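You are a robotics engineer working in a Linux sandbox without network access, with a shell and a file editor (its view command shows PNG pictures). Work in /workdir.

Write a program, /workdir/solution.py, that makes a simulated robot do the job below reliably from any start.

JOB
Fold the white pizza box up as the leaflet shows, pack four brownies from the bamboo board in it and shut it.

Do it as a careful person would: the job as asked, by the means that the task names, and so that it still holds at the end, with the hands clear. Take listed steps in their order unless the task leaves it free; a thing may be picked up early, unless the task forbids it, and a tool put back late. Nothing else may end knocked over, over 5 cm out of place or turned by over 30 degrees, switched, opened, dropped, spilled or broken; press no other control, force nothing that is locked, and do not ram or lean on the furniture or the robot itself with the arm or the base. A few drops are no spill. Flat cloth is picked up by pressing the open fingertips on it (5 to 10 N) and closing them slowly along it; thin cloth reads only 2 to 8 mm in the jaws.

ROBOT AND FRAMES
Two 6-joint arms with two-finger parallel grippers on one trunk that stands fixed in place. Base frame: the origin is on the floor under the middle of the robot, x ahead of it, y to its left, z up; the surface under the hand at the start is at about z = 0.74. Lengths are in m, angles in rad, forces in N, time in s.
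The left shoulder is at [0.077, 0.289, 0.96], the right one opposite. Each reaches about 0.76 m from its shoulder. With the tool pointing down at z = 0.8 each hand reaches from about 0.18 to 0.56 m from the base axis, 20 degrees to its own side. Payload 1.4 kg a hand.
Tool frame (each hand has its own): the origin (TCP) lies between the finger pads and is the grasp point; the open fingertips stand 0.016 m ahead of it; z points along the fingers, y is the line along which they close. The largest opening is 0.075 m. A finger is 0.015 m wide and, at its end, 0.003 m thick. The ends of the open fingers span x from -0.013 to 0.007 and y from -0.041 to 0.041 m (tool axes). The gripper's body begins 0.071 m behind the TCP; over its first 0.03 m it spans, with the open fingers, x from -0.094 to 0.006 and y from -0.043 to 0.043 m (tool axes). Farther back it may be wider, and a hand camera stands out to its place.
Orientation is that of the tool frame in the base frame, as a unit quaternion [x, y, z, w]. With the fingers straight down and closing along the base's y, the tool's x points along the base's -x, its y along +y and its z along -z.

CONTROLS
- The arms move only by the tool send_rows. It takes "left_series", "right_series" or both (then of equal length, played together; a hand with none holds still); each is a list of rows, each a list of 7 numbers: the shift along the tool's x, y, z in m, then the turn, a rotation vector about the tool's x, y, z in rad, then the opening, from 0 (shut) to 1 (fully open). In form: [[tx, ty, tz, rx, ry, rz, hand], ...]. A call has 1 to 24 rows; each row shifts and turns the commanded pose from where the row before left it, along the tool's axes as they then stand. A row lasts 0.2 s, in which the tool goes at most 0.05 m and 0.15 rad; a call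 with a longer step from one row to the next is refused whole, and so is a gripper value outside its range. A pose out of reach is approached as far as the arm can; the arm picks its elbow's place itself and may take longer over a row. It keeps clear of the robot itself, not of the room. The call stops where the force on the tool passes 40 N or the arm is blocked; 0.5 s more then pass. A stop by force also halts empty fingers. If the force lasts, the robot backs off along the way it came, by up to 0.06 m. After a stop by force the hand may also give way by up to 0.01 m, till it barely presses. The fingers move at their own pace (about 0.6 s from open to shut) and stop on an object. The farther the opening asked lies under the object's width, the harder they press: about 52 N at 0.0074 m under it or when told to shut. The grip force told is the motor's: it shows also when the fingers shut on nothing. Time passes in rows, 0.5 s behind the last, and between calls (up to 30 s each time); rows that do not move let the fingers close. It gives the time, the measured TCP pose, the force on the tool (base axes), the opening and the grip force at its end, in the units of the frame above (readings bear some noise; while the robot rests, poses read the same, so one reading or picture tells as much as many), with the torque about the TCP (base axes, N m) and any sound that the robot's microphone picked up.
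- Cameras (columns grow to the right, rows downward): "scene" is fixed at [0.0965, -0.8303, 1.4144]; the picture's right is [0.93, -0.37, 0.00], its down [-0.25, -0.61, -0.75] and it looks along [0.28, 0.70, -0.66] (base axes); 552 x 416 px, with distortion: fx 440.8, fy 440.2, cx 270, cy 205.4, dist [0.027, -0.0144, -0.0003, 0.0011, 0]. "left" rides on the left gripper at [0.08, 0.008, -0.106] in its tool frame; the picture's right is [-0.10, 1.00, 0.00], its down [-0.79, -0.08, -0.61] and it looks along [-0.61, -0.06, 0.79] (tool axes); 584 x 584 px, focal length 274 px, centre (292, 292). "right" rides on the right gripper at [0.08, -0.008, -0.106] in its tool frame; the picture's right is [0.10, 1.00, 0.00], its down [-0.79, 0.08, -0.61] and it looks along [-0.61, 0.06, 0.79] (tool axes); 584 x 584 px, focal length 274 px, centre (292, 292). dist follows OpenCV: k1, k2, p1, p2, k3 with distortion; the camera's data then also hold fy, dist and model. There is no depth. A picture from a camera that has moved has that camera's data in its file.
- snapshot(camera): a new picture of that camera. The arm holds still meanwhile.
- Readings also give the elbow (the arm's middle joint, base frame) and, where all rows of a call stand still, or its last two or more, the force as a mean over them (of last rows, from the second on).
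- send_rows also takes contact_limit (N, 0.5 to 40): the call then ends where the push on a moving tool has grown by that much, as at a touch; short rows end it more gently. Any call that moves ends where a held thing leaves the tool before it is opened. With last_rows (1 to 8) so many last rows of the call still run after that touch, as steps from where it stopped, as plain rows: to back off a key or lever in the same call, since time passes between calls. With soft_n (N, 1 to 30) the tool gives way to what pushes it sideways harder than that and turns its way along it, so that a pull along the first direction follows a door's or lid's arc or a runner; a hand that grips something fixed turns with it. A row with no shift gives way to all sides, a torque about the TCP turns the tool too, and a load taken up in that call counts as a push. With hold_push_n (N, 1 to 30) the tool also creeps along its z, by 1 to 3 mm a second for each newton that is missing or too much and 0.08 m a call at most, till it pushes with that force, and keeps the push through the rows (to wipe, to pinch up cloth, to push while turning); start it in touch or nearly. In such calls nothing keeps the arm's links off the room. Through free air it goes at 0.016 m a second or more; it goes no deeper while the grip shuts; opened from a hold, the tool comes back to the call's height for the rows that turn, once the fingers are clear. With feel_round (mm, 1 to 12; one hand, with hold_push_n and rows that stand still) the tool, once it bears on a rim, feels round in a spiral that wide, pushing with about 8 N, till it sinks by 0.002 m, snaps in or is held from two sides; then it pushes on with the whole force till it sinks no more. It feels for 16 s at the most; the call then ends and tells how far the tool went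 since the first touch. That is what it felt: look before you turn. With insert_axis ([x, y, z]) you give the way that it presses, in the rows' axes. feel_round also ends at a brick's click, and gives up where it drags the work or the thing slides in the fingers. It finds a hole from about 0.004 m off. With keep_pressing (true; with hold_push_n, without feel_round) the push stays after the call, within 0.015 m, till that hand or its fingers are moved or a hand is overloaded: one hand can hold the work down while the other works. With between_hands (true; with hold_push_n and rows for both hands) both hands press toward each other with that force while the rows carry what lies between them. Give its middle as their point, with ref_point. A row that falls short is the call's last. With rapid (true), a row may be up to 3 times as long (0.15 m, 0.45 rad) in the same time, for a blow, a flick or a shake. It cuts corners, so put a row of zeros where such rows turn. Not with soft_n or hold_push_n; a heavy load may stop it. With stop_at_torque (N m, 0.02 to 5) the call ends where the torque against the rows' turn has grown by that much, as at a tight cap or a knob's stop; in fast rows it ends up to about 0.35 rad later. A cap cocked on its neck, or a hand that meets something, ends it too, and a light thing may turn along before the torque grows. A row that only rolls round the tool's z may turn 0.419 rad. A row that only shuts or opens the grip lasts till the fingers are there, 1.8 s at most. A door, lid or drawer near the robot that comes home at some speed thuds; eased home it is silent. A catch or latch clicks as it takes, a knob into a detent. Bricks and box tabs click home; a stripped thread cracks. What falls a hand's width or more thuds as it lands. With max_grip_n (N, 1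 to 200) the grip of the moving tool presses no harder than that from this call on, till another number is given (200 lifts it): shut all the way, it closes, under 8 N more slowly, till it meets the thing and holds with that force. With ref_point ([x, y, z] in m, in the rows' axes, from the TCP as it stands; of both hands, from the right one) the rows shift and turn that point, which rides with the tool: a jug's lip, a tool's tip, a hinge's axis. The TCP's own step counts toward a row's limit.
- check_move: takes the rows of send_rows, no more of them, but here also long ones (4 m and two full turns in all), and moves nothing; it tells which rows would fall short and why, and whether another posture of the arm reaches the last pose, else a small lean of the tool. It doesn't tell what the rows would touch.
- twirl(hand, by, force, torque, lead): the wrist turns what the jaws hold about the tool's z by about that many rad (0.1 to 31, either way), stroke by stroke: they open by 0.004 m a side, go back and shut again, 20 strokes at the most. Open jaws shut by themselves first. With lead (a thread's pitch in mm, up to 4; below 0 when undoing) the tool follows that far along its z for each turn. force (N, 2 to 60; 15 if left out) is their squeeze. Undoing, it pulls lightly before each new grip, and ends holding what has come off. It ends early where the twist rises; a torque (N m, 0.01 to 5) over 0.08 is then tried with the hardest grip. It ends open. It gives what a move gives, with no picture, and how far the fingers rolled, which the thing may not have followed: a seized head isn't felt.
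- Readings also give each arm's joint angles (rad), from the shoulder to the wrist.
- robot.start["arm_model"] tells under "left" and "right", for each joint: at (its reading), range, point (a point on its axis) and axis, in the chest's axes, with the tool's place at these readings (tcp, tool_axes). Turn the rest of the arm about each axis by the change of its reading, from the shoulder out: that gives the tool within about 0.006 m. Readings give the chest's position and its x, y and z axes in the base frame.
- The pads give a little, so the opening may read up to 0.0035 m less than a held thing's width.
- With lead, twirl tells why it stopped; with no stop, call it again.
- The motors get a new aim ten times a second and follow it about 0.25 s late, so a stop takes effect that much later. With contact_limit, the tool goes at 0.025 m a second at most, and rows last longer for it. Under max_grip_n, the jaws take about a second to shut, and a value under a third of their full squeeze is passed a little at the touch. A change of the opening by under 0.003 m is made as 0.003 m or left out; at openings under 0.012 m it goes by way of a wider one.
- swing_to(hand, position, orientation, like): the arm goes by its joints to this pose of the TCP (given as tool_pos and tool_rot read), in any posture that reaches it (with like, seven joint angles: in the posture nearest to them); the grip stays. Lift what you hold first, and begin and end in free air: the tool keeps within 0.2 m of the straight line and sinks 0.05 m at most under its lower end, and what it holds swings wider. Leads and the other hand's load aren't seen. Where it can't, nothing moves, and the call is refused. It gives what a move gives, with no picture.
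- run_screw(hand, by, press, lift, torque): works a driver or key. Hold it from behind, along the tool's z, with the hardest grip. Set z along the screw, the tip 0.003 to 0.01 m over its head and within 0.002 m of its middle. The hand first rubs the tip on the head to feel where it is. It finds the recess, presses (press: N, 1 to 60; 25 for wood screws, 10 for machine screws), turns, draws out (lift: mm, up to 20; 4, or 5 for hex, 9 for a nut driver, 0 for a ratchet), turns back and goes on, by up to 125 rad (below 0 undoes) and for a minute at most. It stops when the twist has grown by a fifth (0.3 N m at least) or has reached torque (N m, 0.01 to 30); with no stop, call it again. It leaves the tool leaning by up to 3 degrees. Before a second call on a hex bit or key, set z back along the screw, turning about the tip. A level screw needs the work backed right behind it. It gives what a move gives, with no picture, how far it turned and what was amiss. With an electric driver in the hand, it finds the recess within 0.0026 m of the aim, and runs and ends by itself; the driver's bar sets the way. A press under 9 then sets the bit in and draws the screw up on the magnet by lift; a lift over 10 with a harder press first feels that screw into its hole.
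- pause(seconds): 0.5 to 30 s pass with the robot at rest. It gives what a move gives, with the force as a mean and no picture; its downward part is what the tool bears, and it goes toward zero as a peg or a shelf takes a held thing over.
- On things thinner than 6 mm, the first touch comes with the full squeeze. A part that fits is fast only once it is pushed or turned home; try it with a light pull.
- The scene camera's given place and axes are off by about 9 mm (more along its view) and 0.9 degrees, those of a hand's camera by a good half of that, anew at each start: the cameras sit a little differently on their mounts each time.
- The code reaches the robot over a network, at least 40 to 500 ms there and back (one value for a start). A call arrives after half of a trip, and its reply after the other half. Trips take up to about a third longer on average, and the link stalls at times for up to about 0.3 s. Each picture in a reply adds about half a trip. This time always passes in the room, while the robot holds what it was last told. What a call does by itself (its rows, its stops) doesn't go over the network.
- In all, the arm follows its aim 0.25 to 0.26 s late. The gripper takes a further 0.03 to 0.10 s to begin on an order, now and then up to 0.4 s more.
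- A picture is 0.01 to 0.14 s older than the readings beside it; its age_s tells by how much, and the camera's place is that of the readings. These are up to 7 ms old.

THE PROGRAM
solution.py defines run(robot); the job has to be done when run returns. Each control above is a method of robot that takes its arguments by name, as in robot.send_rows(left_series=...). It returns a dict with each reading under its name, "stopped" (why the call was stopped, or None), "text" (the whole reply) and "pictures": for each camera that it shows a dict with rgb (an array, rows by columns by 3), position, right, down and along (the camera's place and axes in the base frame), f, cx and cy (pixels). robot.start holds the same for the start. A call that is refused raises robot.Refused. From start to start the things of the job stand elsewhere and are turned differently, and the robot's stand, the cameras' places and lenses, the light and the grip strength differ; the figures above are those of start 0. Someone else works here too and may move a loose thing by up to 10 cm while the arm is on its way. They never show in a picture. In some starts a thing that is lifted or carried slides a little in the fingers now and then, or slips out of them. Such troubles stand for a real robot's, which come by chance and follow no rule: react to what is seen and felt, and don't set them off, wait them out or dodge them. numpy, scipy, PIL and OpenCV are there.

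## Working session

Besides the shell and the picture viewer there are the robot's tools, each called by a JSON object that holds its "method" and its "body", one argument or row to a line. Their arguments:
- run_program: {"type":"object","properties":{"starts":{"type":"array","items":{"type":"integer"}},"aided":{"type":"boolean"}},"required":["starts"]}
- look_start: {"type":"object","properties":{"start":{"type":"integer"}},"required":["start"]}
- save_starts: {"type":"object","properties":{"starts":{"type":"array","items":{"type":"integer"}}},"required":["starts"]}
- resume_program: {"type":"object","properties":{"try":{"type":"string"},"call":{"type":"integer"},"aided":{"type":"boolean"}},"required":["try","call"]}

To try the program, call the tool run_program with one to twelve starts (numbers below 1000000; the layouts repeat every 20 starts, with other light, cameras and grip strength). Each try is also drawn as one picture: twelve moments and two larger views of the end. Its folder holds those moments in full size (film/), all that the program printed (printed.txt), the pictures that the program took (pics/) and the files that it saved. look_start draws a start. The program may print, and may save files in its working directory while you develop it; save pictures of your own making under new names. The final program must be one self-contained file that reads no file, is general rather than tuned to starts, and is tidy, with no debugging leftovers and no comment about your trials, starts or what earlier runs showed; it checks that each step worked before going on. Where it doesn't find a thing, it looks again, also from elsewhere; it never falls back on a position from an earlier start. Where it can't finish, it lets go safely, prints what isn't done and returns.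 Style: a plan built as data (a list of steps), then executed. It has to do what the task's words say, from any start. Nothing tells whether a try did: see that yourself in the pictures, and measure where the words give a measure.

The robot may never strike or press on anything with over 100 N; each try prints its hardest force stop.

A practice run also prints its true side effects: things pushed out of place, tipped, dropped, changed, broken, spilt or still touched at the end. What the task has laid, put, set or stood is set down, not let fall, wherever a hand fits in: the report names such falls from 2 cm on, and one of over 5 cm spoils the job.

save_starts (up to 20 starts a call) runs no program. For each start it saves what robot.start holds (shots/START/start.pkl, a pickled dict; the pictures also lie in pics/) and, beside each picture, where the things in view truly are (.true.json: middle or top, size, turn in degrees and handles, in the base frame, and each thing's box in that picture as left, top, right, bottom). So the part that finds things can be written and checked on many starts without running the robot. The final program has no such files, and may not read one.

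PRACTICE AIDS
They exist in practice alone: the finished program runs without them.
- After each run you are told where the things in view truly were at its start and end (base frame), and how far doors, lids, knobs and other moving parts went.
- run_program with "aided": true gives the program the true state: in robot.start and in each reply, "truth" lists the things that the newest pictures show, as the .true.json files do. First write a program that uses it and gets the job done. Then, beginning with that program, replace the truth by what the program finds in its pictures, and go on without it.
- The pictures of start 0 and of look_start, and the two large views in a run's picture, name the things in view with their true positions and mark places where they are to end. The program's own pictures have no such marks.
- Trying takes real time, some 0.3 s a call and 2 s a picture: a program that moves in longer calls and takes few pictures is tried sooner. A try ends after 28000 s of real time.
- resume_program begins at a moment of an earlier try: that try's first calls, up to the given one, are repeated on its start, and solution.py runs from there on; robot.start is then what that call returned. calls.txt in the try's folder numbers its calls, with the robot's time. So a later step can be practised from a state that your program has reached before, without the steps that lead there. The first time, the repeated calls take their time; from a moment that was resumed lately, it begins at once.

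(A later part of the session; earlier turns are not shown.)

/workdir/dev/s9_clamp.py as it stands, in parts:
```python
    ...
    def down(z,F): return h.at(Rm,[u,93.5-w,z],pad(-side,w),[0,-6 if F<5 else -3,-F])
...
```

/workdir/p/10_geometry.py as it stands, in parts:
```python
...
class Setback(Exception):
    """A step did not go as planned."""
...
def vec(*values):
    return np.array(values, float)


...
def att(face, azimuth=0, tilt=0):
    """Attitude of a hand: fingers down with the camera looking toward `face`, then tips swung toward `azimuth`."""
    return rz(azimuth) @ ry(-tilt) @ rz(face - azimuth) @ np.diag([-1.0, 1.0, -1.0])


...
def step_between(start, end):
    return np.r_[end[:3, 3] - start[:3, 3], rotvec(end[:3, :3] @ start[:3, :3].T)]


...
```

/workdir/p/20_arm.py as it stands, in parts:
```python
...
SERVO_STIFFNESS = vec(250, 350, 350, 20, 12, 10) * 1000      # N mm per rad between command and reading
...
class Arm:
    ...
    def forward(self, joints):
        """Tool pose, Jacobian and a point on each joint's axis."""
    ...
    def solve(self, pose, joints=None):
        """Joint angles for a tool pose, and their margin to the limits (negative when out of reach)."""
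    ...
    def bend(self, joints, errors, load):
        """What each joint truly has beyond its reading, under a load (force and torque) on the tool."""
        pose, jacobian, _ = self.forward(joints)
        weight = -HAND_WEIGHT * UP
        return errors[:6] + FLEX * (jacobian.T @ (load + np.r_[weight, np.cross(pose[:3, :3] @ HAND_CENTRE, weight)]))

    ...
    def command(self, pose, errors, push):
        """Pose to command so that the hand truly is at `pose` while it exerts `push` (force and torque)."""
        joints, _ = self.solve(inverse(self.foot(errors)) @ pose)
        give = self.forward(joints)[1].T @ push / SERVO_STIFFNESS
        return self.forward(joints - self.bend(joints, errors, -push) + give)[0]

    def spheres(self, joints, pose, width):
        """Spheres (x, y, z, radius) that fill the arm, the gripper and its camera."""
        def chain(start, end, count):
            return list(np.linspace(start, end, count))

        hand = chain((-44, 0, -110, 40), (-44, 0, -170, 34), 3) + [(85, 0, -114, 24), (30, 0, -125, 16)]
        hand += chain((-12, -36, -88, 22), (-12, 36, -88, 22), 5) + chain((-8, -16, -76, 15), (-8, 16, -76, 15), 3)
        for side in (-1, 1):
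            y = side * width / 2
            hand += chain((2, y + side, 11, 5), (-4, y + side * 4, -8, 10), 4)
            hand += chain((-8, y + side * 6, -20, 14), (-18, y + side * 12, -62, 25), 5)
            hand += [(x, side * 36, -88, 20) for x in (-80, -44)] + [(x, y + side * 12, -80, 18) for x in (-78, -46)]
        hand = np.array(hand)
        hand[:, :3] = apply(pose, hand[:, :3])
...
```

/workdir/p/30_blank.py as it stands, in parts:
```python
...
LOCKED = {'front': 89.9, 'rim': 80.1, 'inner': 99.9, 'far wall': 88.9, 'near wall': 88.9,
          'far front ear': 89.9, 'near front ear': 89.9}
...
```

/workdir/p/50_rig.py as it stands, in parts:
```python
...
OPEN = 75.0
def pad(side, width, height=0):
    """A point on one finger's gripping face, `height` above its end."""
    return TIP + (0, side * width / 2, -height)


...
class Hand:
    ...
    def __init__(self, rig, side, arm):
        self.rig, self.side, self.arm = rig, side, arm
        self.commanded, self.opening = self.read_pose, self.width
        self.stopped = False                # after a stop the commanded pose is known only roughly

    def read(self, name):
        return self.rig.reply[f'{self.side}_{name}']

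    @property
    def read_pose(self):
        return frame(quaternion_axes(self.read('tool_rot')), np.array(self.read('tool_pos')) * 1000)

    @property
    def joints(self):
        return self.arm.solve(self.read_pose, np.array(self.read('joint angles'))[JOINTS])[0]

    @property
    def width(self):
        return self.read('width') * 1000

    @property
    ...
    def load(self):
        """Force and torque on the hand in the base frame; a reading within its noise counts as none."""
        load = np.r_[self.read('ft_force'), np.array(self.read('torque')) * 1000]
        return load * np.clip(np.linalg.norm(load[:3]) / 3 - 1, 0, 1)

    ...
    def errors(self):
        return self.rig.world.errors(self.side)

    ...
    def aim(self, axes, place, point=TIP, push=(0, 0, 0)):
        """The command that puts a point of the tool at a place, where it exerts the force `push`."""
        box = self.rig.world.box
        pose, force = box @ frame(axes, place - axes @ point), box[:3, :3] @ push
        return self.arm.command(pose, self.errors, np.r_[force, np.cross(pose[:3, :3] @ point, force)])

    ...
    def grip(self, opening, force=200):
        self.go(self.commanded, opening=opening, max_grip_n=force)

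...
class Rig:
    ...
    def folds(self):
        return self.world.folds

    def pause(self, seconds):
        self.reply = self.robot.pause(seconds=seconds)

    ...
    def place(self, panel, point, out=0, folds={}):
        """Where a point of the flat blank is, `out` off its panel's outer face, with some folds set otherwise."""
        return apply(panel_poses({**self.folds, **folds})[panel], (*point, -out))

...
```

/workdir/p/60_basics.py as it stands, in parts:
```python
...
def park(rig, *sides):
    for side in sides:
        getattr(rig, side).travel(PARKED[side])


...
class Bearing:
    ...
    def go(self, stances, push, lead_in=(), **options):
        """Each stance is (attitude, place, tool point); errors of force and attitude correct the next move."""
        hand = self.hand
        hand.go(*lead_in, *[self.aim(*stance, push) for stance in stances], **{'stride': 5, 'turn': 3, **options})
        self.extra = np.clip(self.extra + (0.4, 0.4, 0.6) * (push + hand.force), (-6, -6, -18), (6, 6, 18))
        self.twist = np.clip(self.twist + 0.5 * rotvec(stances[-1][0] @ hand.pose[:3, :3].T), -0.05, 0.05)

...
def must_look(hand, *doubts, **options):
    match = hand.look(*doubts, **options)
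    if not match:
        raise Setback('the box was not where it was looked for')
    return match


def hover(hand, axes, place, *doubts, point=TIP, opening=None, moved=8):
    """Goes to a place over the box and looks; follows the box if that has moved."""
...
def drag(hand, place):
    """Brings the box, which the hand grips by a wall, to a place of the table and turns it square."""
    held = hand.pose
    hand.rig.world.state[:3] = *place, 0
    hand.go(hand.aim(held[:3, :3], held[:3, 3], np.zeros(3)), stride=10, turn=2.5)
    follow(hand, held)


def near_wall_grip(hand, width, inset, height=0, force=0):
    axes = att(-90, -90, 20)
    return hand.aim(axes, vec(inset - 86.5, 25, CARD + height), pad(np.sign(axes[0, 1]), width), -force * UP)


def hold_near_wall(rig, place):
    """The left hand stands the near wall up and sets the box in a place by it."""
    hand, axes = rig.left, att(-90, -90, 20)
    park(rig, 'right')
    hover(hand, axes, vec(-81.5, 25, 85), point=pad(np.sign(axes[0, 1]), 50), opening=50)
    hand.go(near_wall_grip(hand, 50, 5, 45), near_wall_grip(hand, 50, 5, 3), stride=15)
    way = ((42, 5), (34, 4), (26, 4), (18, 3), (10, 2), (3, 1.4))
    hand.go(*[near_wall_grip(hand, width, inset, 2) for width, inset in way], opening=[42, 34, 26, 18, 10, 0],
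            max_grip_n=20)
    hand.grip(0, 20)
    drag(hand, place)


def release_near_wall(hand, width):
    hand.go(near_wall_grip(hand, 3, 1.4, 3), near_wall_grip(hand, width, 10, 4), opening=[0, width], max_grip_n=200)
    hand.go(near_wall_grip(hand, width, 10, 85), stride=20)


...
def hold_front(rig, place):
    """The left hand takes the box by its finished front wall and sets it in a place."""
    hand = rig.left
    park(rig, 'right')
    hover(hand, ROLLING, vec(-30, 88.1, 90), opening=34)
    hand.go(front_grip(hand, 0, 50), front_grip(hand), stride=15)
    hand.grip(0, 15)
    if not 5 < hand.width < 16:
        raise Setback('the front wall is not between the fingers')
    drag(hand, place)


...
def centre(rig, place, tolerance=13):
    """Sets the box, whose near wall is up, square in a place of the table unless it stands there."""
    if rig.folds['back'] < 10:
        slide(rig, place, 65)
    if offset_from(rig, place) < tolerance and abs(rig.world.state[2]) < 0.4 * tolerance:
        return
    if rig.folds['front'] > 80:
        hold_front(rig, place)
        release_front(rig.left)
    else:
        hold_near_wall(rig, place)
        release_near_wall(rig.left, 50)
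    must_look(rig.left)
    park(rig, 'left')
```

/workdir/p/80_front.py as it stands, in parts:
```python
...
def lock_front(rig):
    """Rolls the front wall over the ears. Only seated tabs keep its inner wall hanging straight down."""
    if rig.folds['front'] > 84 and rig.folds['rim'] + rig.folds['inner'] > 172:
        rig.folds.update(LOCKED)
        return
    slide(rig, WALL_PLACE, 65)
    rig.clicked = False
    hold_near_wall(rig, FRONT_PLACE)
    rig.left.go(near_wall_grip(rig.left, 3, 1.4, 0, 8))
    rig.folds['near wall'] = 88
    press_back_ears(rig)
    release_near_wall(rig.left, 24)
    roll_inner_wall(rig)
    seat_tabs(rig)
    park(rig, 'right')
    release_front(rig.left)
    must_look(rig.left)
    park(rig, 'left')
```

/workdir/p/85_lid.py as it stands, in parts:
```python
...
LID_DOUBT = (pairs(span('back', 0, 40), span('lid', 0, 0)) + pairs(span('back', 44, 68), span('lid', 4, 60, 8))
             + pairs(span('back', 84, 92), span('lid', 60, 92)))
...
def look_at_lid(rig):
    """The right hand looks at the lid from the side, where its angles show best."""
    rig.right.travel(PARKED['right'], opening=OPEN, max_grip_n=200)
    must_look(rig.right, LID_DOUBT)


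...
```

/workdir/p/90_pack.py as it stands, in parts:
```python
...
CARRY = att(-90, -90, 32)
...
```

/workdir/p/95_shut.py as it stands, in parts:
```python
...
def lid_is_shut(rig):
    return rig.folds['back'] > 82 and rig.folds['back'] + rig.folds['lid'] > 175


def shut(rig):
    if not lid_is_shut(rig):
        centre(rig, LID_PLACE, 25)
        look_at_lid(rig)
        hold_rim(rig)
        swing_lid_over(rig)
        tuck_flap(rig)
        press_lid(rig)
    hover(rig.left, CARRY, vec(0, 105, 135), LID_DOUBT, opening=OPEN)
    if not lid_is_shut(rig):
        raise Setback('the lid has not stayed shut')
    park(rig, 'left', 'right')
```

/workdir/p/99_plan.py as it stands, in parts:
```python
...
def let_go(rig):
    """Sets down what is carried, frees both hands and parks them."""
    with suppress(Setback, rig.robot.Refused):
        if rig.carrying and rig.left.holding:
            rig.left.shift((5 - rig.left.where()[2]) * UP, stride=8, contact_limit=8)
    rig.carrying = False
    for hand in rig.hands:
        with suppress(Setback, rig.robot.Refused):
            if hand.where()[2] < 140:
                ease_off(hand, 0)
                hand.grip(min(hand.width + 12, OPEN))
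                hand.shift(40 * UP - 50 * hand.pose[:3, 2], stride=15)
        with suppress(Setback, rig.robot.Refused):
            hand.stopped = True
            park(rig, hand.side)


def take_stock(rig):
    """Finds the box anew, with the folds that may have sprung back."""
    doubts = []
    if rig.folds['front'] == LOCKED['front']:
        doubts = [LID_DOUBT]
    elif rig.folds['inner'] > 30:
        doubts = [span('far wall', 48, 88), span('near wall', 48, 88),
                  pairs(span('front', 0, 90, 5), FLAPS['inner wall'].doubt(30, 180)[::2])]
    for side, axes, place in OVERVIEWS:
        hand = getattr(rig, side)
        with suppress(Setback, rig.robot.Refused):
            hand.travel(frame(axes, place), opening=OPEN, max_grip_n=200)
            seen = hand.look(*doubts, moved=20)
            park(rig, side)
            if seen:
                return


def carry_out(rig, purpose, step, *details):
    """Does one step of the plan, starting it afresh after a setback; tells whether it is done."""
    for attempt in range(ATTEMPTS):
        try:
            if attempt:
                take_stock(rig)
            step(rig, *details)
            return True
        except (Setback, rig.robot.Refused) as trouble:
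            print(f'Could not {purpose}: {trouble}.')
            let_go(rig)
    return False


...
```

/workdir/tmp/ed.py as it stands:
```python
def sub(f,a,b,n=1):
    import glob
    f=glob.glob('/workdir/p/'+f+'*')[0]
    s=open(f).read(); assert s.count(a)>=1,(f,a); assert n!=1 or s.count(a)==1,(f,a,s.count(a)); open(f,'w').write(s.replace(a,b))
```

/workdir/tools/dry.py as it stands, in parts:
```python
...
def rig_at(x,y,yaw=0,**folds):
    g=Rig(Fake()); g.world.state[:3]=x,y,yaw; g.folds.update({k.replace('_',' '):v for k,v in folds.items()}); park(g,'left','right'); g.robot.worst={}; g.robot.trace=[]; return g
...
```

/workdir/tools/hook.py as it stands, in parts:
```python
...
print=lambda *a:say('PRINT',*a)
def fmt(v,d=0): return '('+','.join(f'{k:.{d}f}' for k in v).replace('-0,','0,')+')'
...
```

```bash
cd /workdir; for d in runs/076_start* runs/072_start{113,200,207,208,214,215}; do echo -n "${d:14}: "; awk '/== crease_wing far/{f=1;k="Fw"} /== crease_wing near/{k="Nw"; printf " || "} /== crease_flap/{f=0} f&&/roll_edge/&&!/grip:/&&/ g[0-9]+ /{n++} f&&/fold_over|ease_off|look/{ if(match($0," "k"=[0-9]+")){v=substr($0,RSTART+4,RLENGTH-4); if(v+0>75) printf "%s ", v}; if(match($0," "k"~[0-9]+/[0-9]+")) printf "[%s] ", substr($0,RSTART+4,RLENGTH-4)}' $d/log.txt | cut -c1-150; echo; done | grep -v '^$'
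cat > tmp/t12.py <<'E'
exec(open('tools/dry.py').read())
ax=att(-70,145,15)
for x,y,yaw in ((360,-163,-2),(366,-163,-1),(372,-160,0),(380,-155,0),(390,-155,0),(400,-150,3)):
    g=rig_at(x,y,yaw); h=g.right
    print(x,[ (round(np.degrees(h.arm.solve(h.aim(ax,vec(*p)))[1])), fmt(np.degrees(h.arm.solve(h.aim(ax,vec(*p)))[0]))) for p in ((95,-40,85),(85,40,78),(66,85.5,72))])
print(np.degrees(h.arm.limits).round().tolist())
E
python3 tmp/t12.py
```

```text
216: [13/9] 102 130 169 88  || 98 124 164 85 [80/85] 98 124 168 91 [79/91] 98 124 168 94 
219: 
224: 97 124 166 87  || 99 125 167 86 [81/86] 
227: 97 125 167 87  || 100 126 167 86 
228: [5/0] 96 124 167 85  || 99 126 166 86 [81/86] 
231: [3/0] 98 124 167 88 [84/88]  || 99 125 166 85 [80/85] 102 130 169 91 [81/91] 
245: 100 127 168 87  || 95 121 162 83 
249: 97 124 169 87  || [0/5] [0/5] 99 124 166 86 [80/86] 98 127 168 92 
113: 100 129 168 89 [85/89]  || 98 122 163 85 
200: 101 130 170 90 [85/90]  || 99 124 167 86 [81/86] 
207: 102 130 167 89 [84/89]  || 92 118 158 82 96 122 166 90 [98/90] 
208: 97 124 167 86  || 100 125 166 85 [80/85] 101 128 168 90 [95/90] 
214: [5/0] [7/4] 99 126 167 86  || 98 124 165 84 [80/84] 100 128 168 90 [80/90] 100 128 168 93 
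215: [5/0] 99 127 168 86  || 95 120 164 84 [79/84] 96 123 167 89 [81/89] 
360 [(16, '(3,49,71,72,80,74)'), (19, '(13,49,71,69,79,84)'), (23, '(19,49,74,65,78,90)')]
366 [(15, '(3,51,68,73,81,73)'), (17, '(13,51,68,71,79,83)'), (21, '(19,50,72,67,78,89)')]
372 [(13, '(4,53,63,75,81,73)'), (16, '(14,53,64,72,79,83)'), (19, '(20,52,68,69,78,89)')]
380 [(11, '(4,55,59,77,81,73)'), (13, '(14,56,60,75,79,83)'), (17, '(20,54,64,71,78,89)')]
390 [(8, '(4,58,53,80,81,73)'), (11, '(14,59,54,77,79,83)'), (15, '(20,57,58,73,78,89)')]
400 [(1, '(5,65,40,87,81,72)'), (5, '(15,64,43,83,79,81)'), (10, '(20,61,50,78,78,87)')]
[[-148.0, 173.0], [-88.0, 118.0], [2.0, 175.0], [-88.0, 88.0], [2.0, 178.0], [-118.0, 118.0]]
```

```bash
cd /workdir; cat > tmp/ap.py <<'E'
exec(open('/workdir/tmp/ed.py').read())
# commands within the joints' limits
sub('20','''        give = self.forward(joints)[1].T @ push / SERVO_STIFFNESS
        return self.forward(joints - self.bend(joints, errors, -push) + give)[0]
''','''        give = self.forward(joints)[1].T @ push / SERVO_STIFFNESS
        return self.within_limits(joints - self.bend(joints, errors, -push) + give)

    def within_limits(self, joints):
        """The tool's pose at these angles; where one is beyond its limit, the tool keeps its place and leans a little."""
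        wanted, scale = self.forward(joints)[0], vec(1, 1, 1, 25, 25, 25)
        low, high = self.limits[:, 0] + 0.035, self.limits[:, 1] - 0.035
        if ((low < joints) & (joints < high)).all():
            return wanted
        for _ in range(8):
            joints = np.clip(joints, low, high)
            pose, jacobian, _ = self.forward(joints)
            jacobian = jacobian * scale[:, None] * ((low < joints) & (joints < high))
            joints = joints + np.linalg.lstsq(jacobian, step_between(pose, wanted) * scale, rcond=1e-3)[0]
        return pose if (np.abs(step_between(pose, wanted)) * scale).max() < 4.5 else wanted
''')
# the box is held by its near wall, for a grip on the locked front wall works the tabs loose
s=open('/workdir/p/60_basics.py').read()
a=s.index('def hold_near_wall'); b=s.index('def release_near_wall')
s=s[:a]+'''def hold_near_wall(rig, place):
    """The left hand stands the near wall up and sets the box in a place by it."""
    hand, axes = rig.left, att(-90, -90, 20)
    way = [(26, 11), (14, 6)] if rig.locked else [(50, 5), (42, 5), (34, 4), (26, 4), (18, 3), (10, 2)]
    (width, inset), closing = way[0], way[1:] + [(3, 1.4)]
    park(rig, 'right')
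    hover(hand, axes, vec(inset - 86.5, 25, 85), point=pad(np.sign(axes[0, 1]), width), opening=width)
    hand.go(near_wall_grip(hand, width, inset, 55), near_wall_grip(hand, width, inset, 3), stride=15)
    hand.go(*[near_wall_grip(hand, *jaws, 2) for jaws in closing], opening=[width for width, _ in way[1:]] + [0],
            max_grip_n=20)
    hand.grip(0, 20)
    drag(hand, place)


'''+s[b:]
a=s.index("    if rig.folds['front'] > 80:\n        hold_front"); b=s.index("    must_look(rig.left)\n    park(rig, 'left')",a)
s=s[:a]+'''    hold_near_wall(rig, place)
    release_near_wall(rig.left, 24 if rig.locked else 50)
'''+s[b:]
open('/workdir/p/60_basics.py','w').write(s)
sub('60','''    """The left hand takes the box by its finished front wall and sets it in a place."""''','''    """The left hand takes the box by its finished front wall and sets it in a place; each such grip eases the tabs."""''')
sub('50','''    def pause(self, seconds):''','''    @property
    def locked(self):
        return self.folds['front'] == LOCKED['front']

    def pause(self, seconds):''')
sub('80','''    """Rolls the front wall over the ears. Only seated tabs keep its inner wall hanging straight down."""
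    if rig.folds['front'] > 84 and rig.folds['rim'] + rig.folds['inner'] > 172:
        rig.folds.update(LOCKED)
        return
''','''    """Rolls the front wall over the ears, unless its tabs have been heard to click and it has stayed up."""
    if rig.clicked and rig.folds['front'] > 84:
        rig.folds.update(LOCKED)
        return
''')
sub('99',"if rig.folds['front'] == LOCKED['front']:","if rig.locked:")
sub('99','''            if seen:
                return
''','''            if seen:
                return
    raise Setback('the box was not found again')
''')
sub('99','''            if attempt:
                take_stock(rig)''','''            if attempt and step is not survey:
                take_stock(rig)''')
sub('99','''                hand.grip(min(hand.width + 12, OPEN))
''','''                hand.grip(min(hand.width + 12, OPEN) if rig.locked else OPEN)
''')
# final check from two sides
sub('95','''    hover(rig.left, CARRY, vec(0, 105, 135), LID_DOUBT, opening=OPEN)
    if not lid_is_shut(rig):
        raise''','''    hover(rig.left, CARRY, vec(0, 95, 160), LID_DOUBT, opening=OPEN)
    if not lid_is_shut(rig):
        look_at_lid(rig)
    if not lid_is_shut(rig):
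        raise''')
E
python3 tmp/ap.py; cat > tmp/t13.py <<'E'
exec(open('tools/dry.py').read())
import base64
for run in ('076_start219','076_start245'):
    S=pickle.load(open(f'runs/{run}/states.pkl','rb')); k=sorted(n for n in S if n!='n')[9]; st=pickle.loads(base64.b64decode(S[k]))
    g=rig_at(383,-156,-1); g.world.state[3:]=st['state'][3:]; h=g.right; ax=att(-70,145,15)
    print(fmt(np.degrees(h.errors[:6]),1),fmt(h.errors[6:9]),[ (round(np.degrees(h.arm.solve(h.aim(ax,vec(*p)))[1])), fmt(np.degrees(h.arm.solve(h.aim(ax,vec(*p)))[0]))) for p in ((95,-40,85),(85,40,78))])
E
python3 tmp/t13.py; ./lg 076_start245 "== curl" | grep -B3 -m1 PRINT | cut -c1-170; grep -m1 "out of reach" runs/076_start245/log.txt | cut -c1-200; ./lg 076_start231 "== crease_flap" | grep -oE "^== [a-z_]+|^[0-9]+ [a-z_:]+|Fw[=~][0-9/]+" | grep -B1 Fw | grep -v "^--" | tr '\n' ' ' | cut -c1-400
```

```text
(0.6,0.3,-0.5,-6.2,-0.8,0.6) (-11,-1,-0) [(11, '(4,56,59,77,80,74)'), (13, '(14,56,59,75,79,84)')]
(0.2,0.4,0.2,-3.4,-0.5,-4.0) (-11,-0,0) [(11, '(4,56,59,77,80,74)'), (13, '(14,56,59,75,79,84)')]
307 look L 167/173 s0 d(0,-1,0) rim~18/4 in~45/60
 ! left hand out of reach, approached as far as the arm can: row 2 (row 2: the arm would meet the other arm; short by 0.012 m and 
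308 hold_near L(-84,32,71) e(-2,7,66) F(0,-1,0) w50 g0
PRINT Could not curl_inner_wall: a pose was out of reach.
   ! left hand out of reach, approached as far as the arm can: row 2 (row 2: the arm would meet the other arm; short by 0.012 m and 0.0 rad)
563 roll_edge Fw=86 575 roll_edge Fw=81 578 look Fw~84/81 746 look Fw~76/81 755 grip:let_go Fw=82 760 look Fw~76/82 763 look Fw~76/82 765 look Fw~77/82 783 look Fw~76/82 810 look Fw~77/82 812 look Fw~74/82 826 swing_lid Fw=81 830 look Fw~75/81 844 look Fw~75/81 857 look Fw~78/81 873 swing_lid Fw=85 877 look Fw~76/85 882 tuck_flap Fw=84 911 press_lid Fw=86 914 look Fw~76/86 
```

```bash
cd /workdir; ls; wc -l p/*.py; cat b; cat lg
```

```text
__pycache__
b
build.sh
dev
full.txt
lg
old
p
pics
runs
shots
solution.py
start0
tmp
tools
w
   97 p/10_geometry.py
   98 p/20_arm.py
  127 p/30_blank.py
  302 p/40_vision.py
  231 p/50_rig.py
  216 p/60_basics.py
  111 p/70_flaps.py
   89 p/75_ears.py
  180 p/80_front.py
   55 p/85_lid.py
  119 p/90_pack.py
  119 p/95_shut.py
   80 p/99_plan.py
 1824 total
#!/bin/bash
# ./b "STEPS expr" [run:n | run:stepname-prefix ...]
cd /workdir; cat p/*.py tools/hook.py tools/extra.py > solution.py
STEPS="$1"; shift
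[ -n "$1" ] && python3 - "$@" <<'Q'
import sys,pickle,glob,re
out=[]
for arg in sys.argv[1:]:
    r,n=arg.split(':'); r=r.replace('_','_start') if 'start' not in r else r
    d=sorted(glob.glob(f'runs/{r}')+glob.glob(f'runs/{r}_*'))[0]; S=pickle.load(open(d+'/states.pkl','rb'))
    if not n.isdigit(): n=[re.search(r'@(\d+)',l)[1] for l in open(d+'/log.txt') if l.startswith('== '+n)][0]
    n=int(n); last=int(open(d+'/calls.txt').read().strip().split('\n')[-1].split()[0])
    out.append(S[n]); print('resume',d[5:],last-S['n']+n)
open('solution.py','a').write(f'STATE={out!r}\n')
Q
[ -n "$STEPS" ] && echo "STEPS=[$STEPS]" >> solution.py; python3 -m py_compile solution.py
#!/bin/bash
# ./lg run [from-pattern] [exclude regex]
f=$(ls -d runs/$1* | tail -1)/log.txt
awk -v p="$2" 'p==""||$0~p{f=1} f' $f | grep -vE "${3:-^$}" | sed -E 's/ sd\([^)]*\)//; s/ +\| *$//; s/  +/ /g; s/-0([,)])/0\1/g; s/ r\(0,0,0\)//' | sed -E "s#; the commanded pose.*##; s#stopped in ##" | cut -c1-130
```

```bash
cd /workdir; cat p/10_geometry.py p/20_arm.py
```

```text
"""Folds a flat pizza box blank, packs four brownies into it and shuts it.

Lengths are in mm, angles in degrees (joints and rotation vectors in rad), forces in N. Places are given in the box
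frame: its origin lies on the table under the middle of the floor panel, u points to the far wall, v to the front
wall and z up. The hand cameras match the card's edges to a model of the blank. That calibrates the arms, locates the
box and measures the folds.
"""
import re
from contextlib import contextmanager, suppress

import cv2
import numpy as np

TABLE = 740.0
UP = np.array([0.0, 0.0, 1.0])


class Setback(Exception):
    """A step did not go as planned."""


# ---------------------------------------------------------------- geometry

def vec(*values):
    return np.array(values, float)


def sin(degrees):
    return np.sin(np.radians(degrees))


def cos(degrees):
    return np.cos(np.radians(degrees))


def rotation(vector):
    return cv2.Rodrigues(np.asarray(vector, float))[0]


def rotvec(matrix):
    return cv2.Rodrigues(np.ascontiguousarray(matrix))[0].ravel()


def rx(degrees):
    return rotation([np.radians(degrees), 0, 0])


def ry(degrees):
    return rotation([0, np.radians(degrees), 0])


def rz(degrees):
    return rotation([0, 0, np.radians(degrees)])


def att(face, azimuth=0, tilt=0):
    """Attitude of a hand: fingers down with the camera looking toward `face`, then tips swung toward `azimuth`."""
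    return rz(azimuth) @ ry(-tilt) @ rz(face - azimuth) @ np.diag([-1.0, 1.0, -1.0])


def frame(axes, origin):
    pose = np.eye(4)
    pose[:3, :3], pose[:3, 3] = axes, origin
    return pose


def squared_up(axes):
    left, _, right = np.linalg.svd(axes)
    return left @ right


def apply(pose, points):
    return np.asarray(points) @ pose[:3, :3].T + pose[:3, 3]


def inverse(pose):
    return frame(pose[:3, :3].T, -pose[:3, :3].T @ pose[:3, 3])


def nudged(pose, step):
    """The pose shifted by step[:3] and turned about its origin by step[3:], both in the outer axes."""
    return frame(rotation(step[3:6]) @ pose[:3, :3], pose[:3, 3] + step[:3])


def step_between(start, end):
    return np.r_[end[:3, 3] - start[:3, 3], rotvec(end[:3, :3] @ start[:3, :3].T)]


def on_table(x, y, yaw):
    return frame(rz(yaw), (x, y, TABLE))


def between(start, end, count):
    """Evenly spaced values after `start`, up to `end`."""
    return list(np.linspace(start, end, count + 1)[1:])


# ---------------------------------------------------------------- arms

JOINTS = [0, 1, 3, 4, 5, 6]
SERVO_STIFFNESS = vec(250, 350, 350, 20, 12, 10) * 1000      # N mm per rad between command and reading
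FLEX = vec(0.5, 0.5, 1.5, 12, 14, 14) * 1e-6                 # rad per N mm between reading and true angle
HAND_WEIGHT, HAND_CENTRE = 9.8, vec(-40, 0, -120)
# Unknowns of each arm: joint offsets (6), shift (3) and lean (2) of its foot, shift (3) and turn (3) of its camera.
ERROR_MEAN = np.r_[np.zeros(9), 0.005, -0.017, np.zeros(6)]
ERROR_SPREAD = np.r_[np.radians([1, 1, 1, 2.5, 2.5, 5]), 8, 8, 4, 0.008, 0.008, 5, 5, 5, 0.008, 0.008, 0.008]


class Arm:
    """Kinematics of one arm, and how its true hand departs from the readings."""

    def __init__(self, model, chest):
        self.home = np.array(model['at'])[JOINTS]
        self.limits = np.array(model['range'])[JOINTS]
        self.points = apply(chest, np.array(model['point'])[JOINTS] * 1000)
        axes = np.array(model['axis'])[JOINTS] @ chest[:3, :3].T
        self.axes = axes / np.linalg.norm(axes, axis=1)[:, None]
        self.tool = chest @ frame(squared_up(np.array(model['tool_axes']).T), np.array(model['tcp']) * 1000)

    def forward(self, joints):
        """Tool pose, Jacobian and a point on each joint's axis."""
        pose, points, axes = np.eye(4), [], []
        for point, axis, angle in zip(self.points, self.axes, joints - self.home):
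            points.append(apply(pose, point))
            axes.append(pose[:3, :3] @ axis)
            turn = rotation(axis * angle)
            pose = pose @ frame(turn, point - turn @ point)
        pose, points, axes = pose @ self.tool, np.array(points), np.array(axes)
        return pose, np.vstack([np.cross(axes, pose[:3, 3] - points).T, axes.T]), points

    def solve(self, pose, joints=None):
        """Joint angles for a tool pose, and their margin to the limits (negative when out of reach)."""
        joints = self.home if joints is None else joints
        scale = vec(1, 1, 1, 200, 200, 200)
        for _ in range(60):
            now, jacobian, _ = self.forward(joints)
            error, jacobian = step_between(now, pose) * scale, jacobian * scale[:, None]
            if np.linalg.norm(error) < 0.02:
                break
            step = np.linalg.solve(jacobian.T @ jacobian + 10 * np.eye(6), jacobian.T @ error)
            joints = joints + step * min(1, 0.3 / np.abs(step).max())
        margin = np.minimum(joints - self.limits[:, 0], self.limits[:, 1] - joints).min()
        return joints, margin if np.linalg.norm(error) < 1 else -1

    def foot(self, errors):
        turn = rotation([errors[9], errors[10], 0])
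        return frame(turn, errors[6:9] + self.points[0] - turn @ self.points[0])

    def bend(self, joints, errors, load):
        """What each joint truly has beyond its reading, under a load (force and torque) on the tool."""
        pose, jacobian, _ = self.forward(joints)
        weight = -HAND_WEIGHT * UP
        return errors[:6] + FLEX * (jacobian.T @ (load + np.r_[weight, np.cross(pose[:3, :3] @ HAND_CENTRE, weight)]))

    def true_pose(self, joints, errors, load=0):
        return self.foot(errors) @ self.forward(joints + self.bend(joints, errors, load))[0]

    def command(self, pose, errors, push):
        """Pose to command so that the hand truly is at `pose` while it exerts `push` (force and torque)."""
        joints, _ = self.solve(inverse(self.foot(errors)) @ pose)
        give = self.forward(joints)[1].T @ push / SERVO_STIFFNESS
        return self.within_limits(joints - self.bend(joints, errors, -push) + give)

    def within_limits(self, joints):
        """The tool's pose at these angles; where one is beyond its limit, the tool keeps its place and leans a little."""
        wanted, scale = self.forward(joints)[0], vec(1, 1, 1, 25, 25, 25)
        low, high = self.limits[:, 0] + 0.035, self.limits[:, 1] - 0.035
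        if ((low < joints) & (joints < high)).all():
            return wanted
        for _ in range(8):
            joints = np.clip(joints, low, high)
            pose, jacobian, _ = self.forward(joints)
            jacobian = jacobian * scale[:, None] * ((low < joints) & (joints < high))
            joints = joints + np.linalg.lstsq(jacobian, step_between(pose, wanted) * scale, rcond=1e-3)[0]
        return pose if (np.abs(step_between(pose, wanted)) * scale).max() < 4.5 else wanted

    def spheres(self, joints, pose, width):
        """Spheres (x, y, z, radius) that fill the arm, the gripper and its camera."""
        def chain(start, end, count):
            return list(np.linspace(start, end, count))

        hand = chain((-44, 0, -110, 40), (-44, 0, -170, 34), 3) + [(85, 0, -114, 24), (30, 0, -125, 16)]
        hand += chain((-12, -36, -88, 22), (-12, 36, -88, 22), 5) + chain((-8, -16, -76, 15), (-8, 16, -76, 15), 3)
        for side in (-1, 1):
            y = side * width / 2
            hand += chain((2, y + side, 11, 5), (-4, y + side * 4, -8, 10), 4)
            hand += chain((-8, y + side * 6, -20, 14), (-18, y + side * 12, -62, 25), 5)
            hand += [(x, side * 36, -88, 20) for x in (-80, -44)] + [(x, y + side * 12, -80, 18) for x in (-78, -46)]
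        hand = np.array(hand)
        hand[:, :3] = apply(pose, hand[:, :3])
        at = self.forward(joints)[2]
        links = [chain(np.r_[at[i], radius], np.r_[at[i + 1], radius], 7) for i, radius in ((1, 50), (2, 45), (3, 42))]
        return np.vstack([hand, *links])
```

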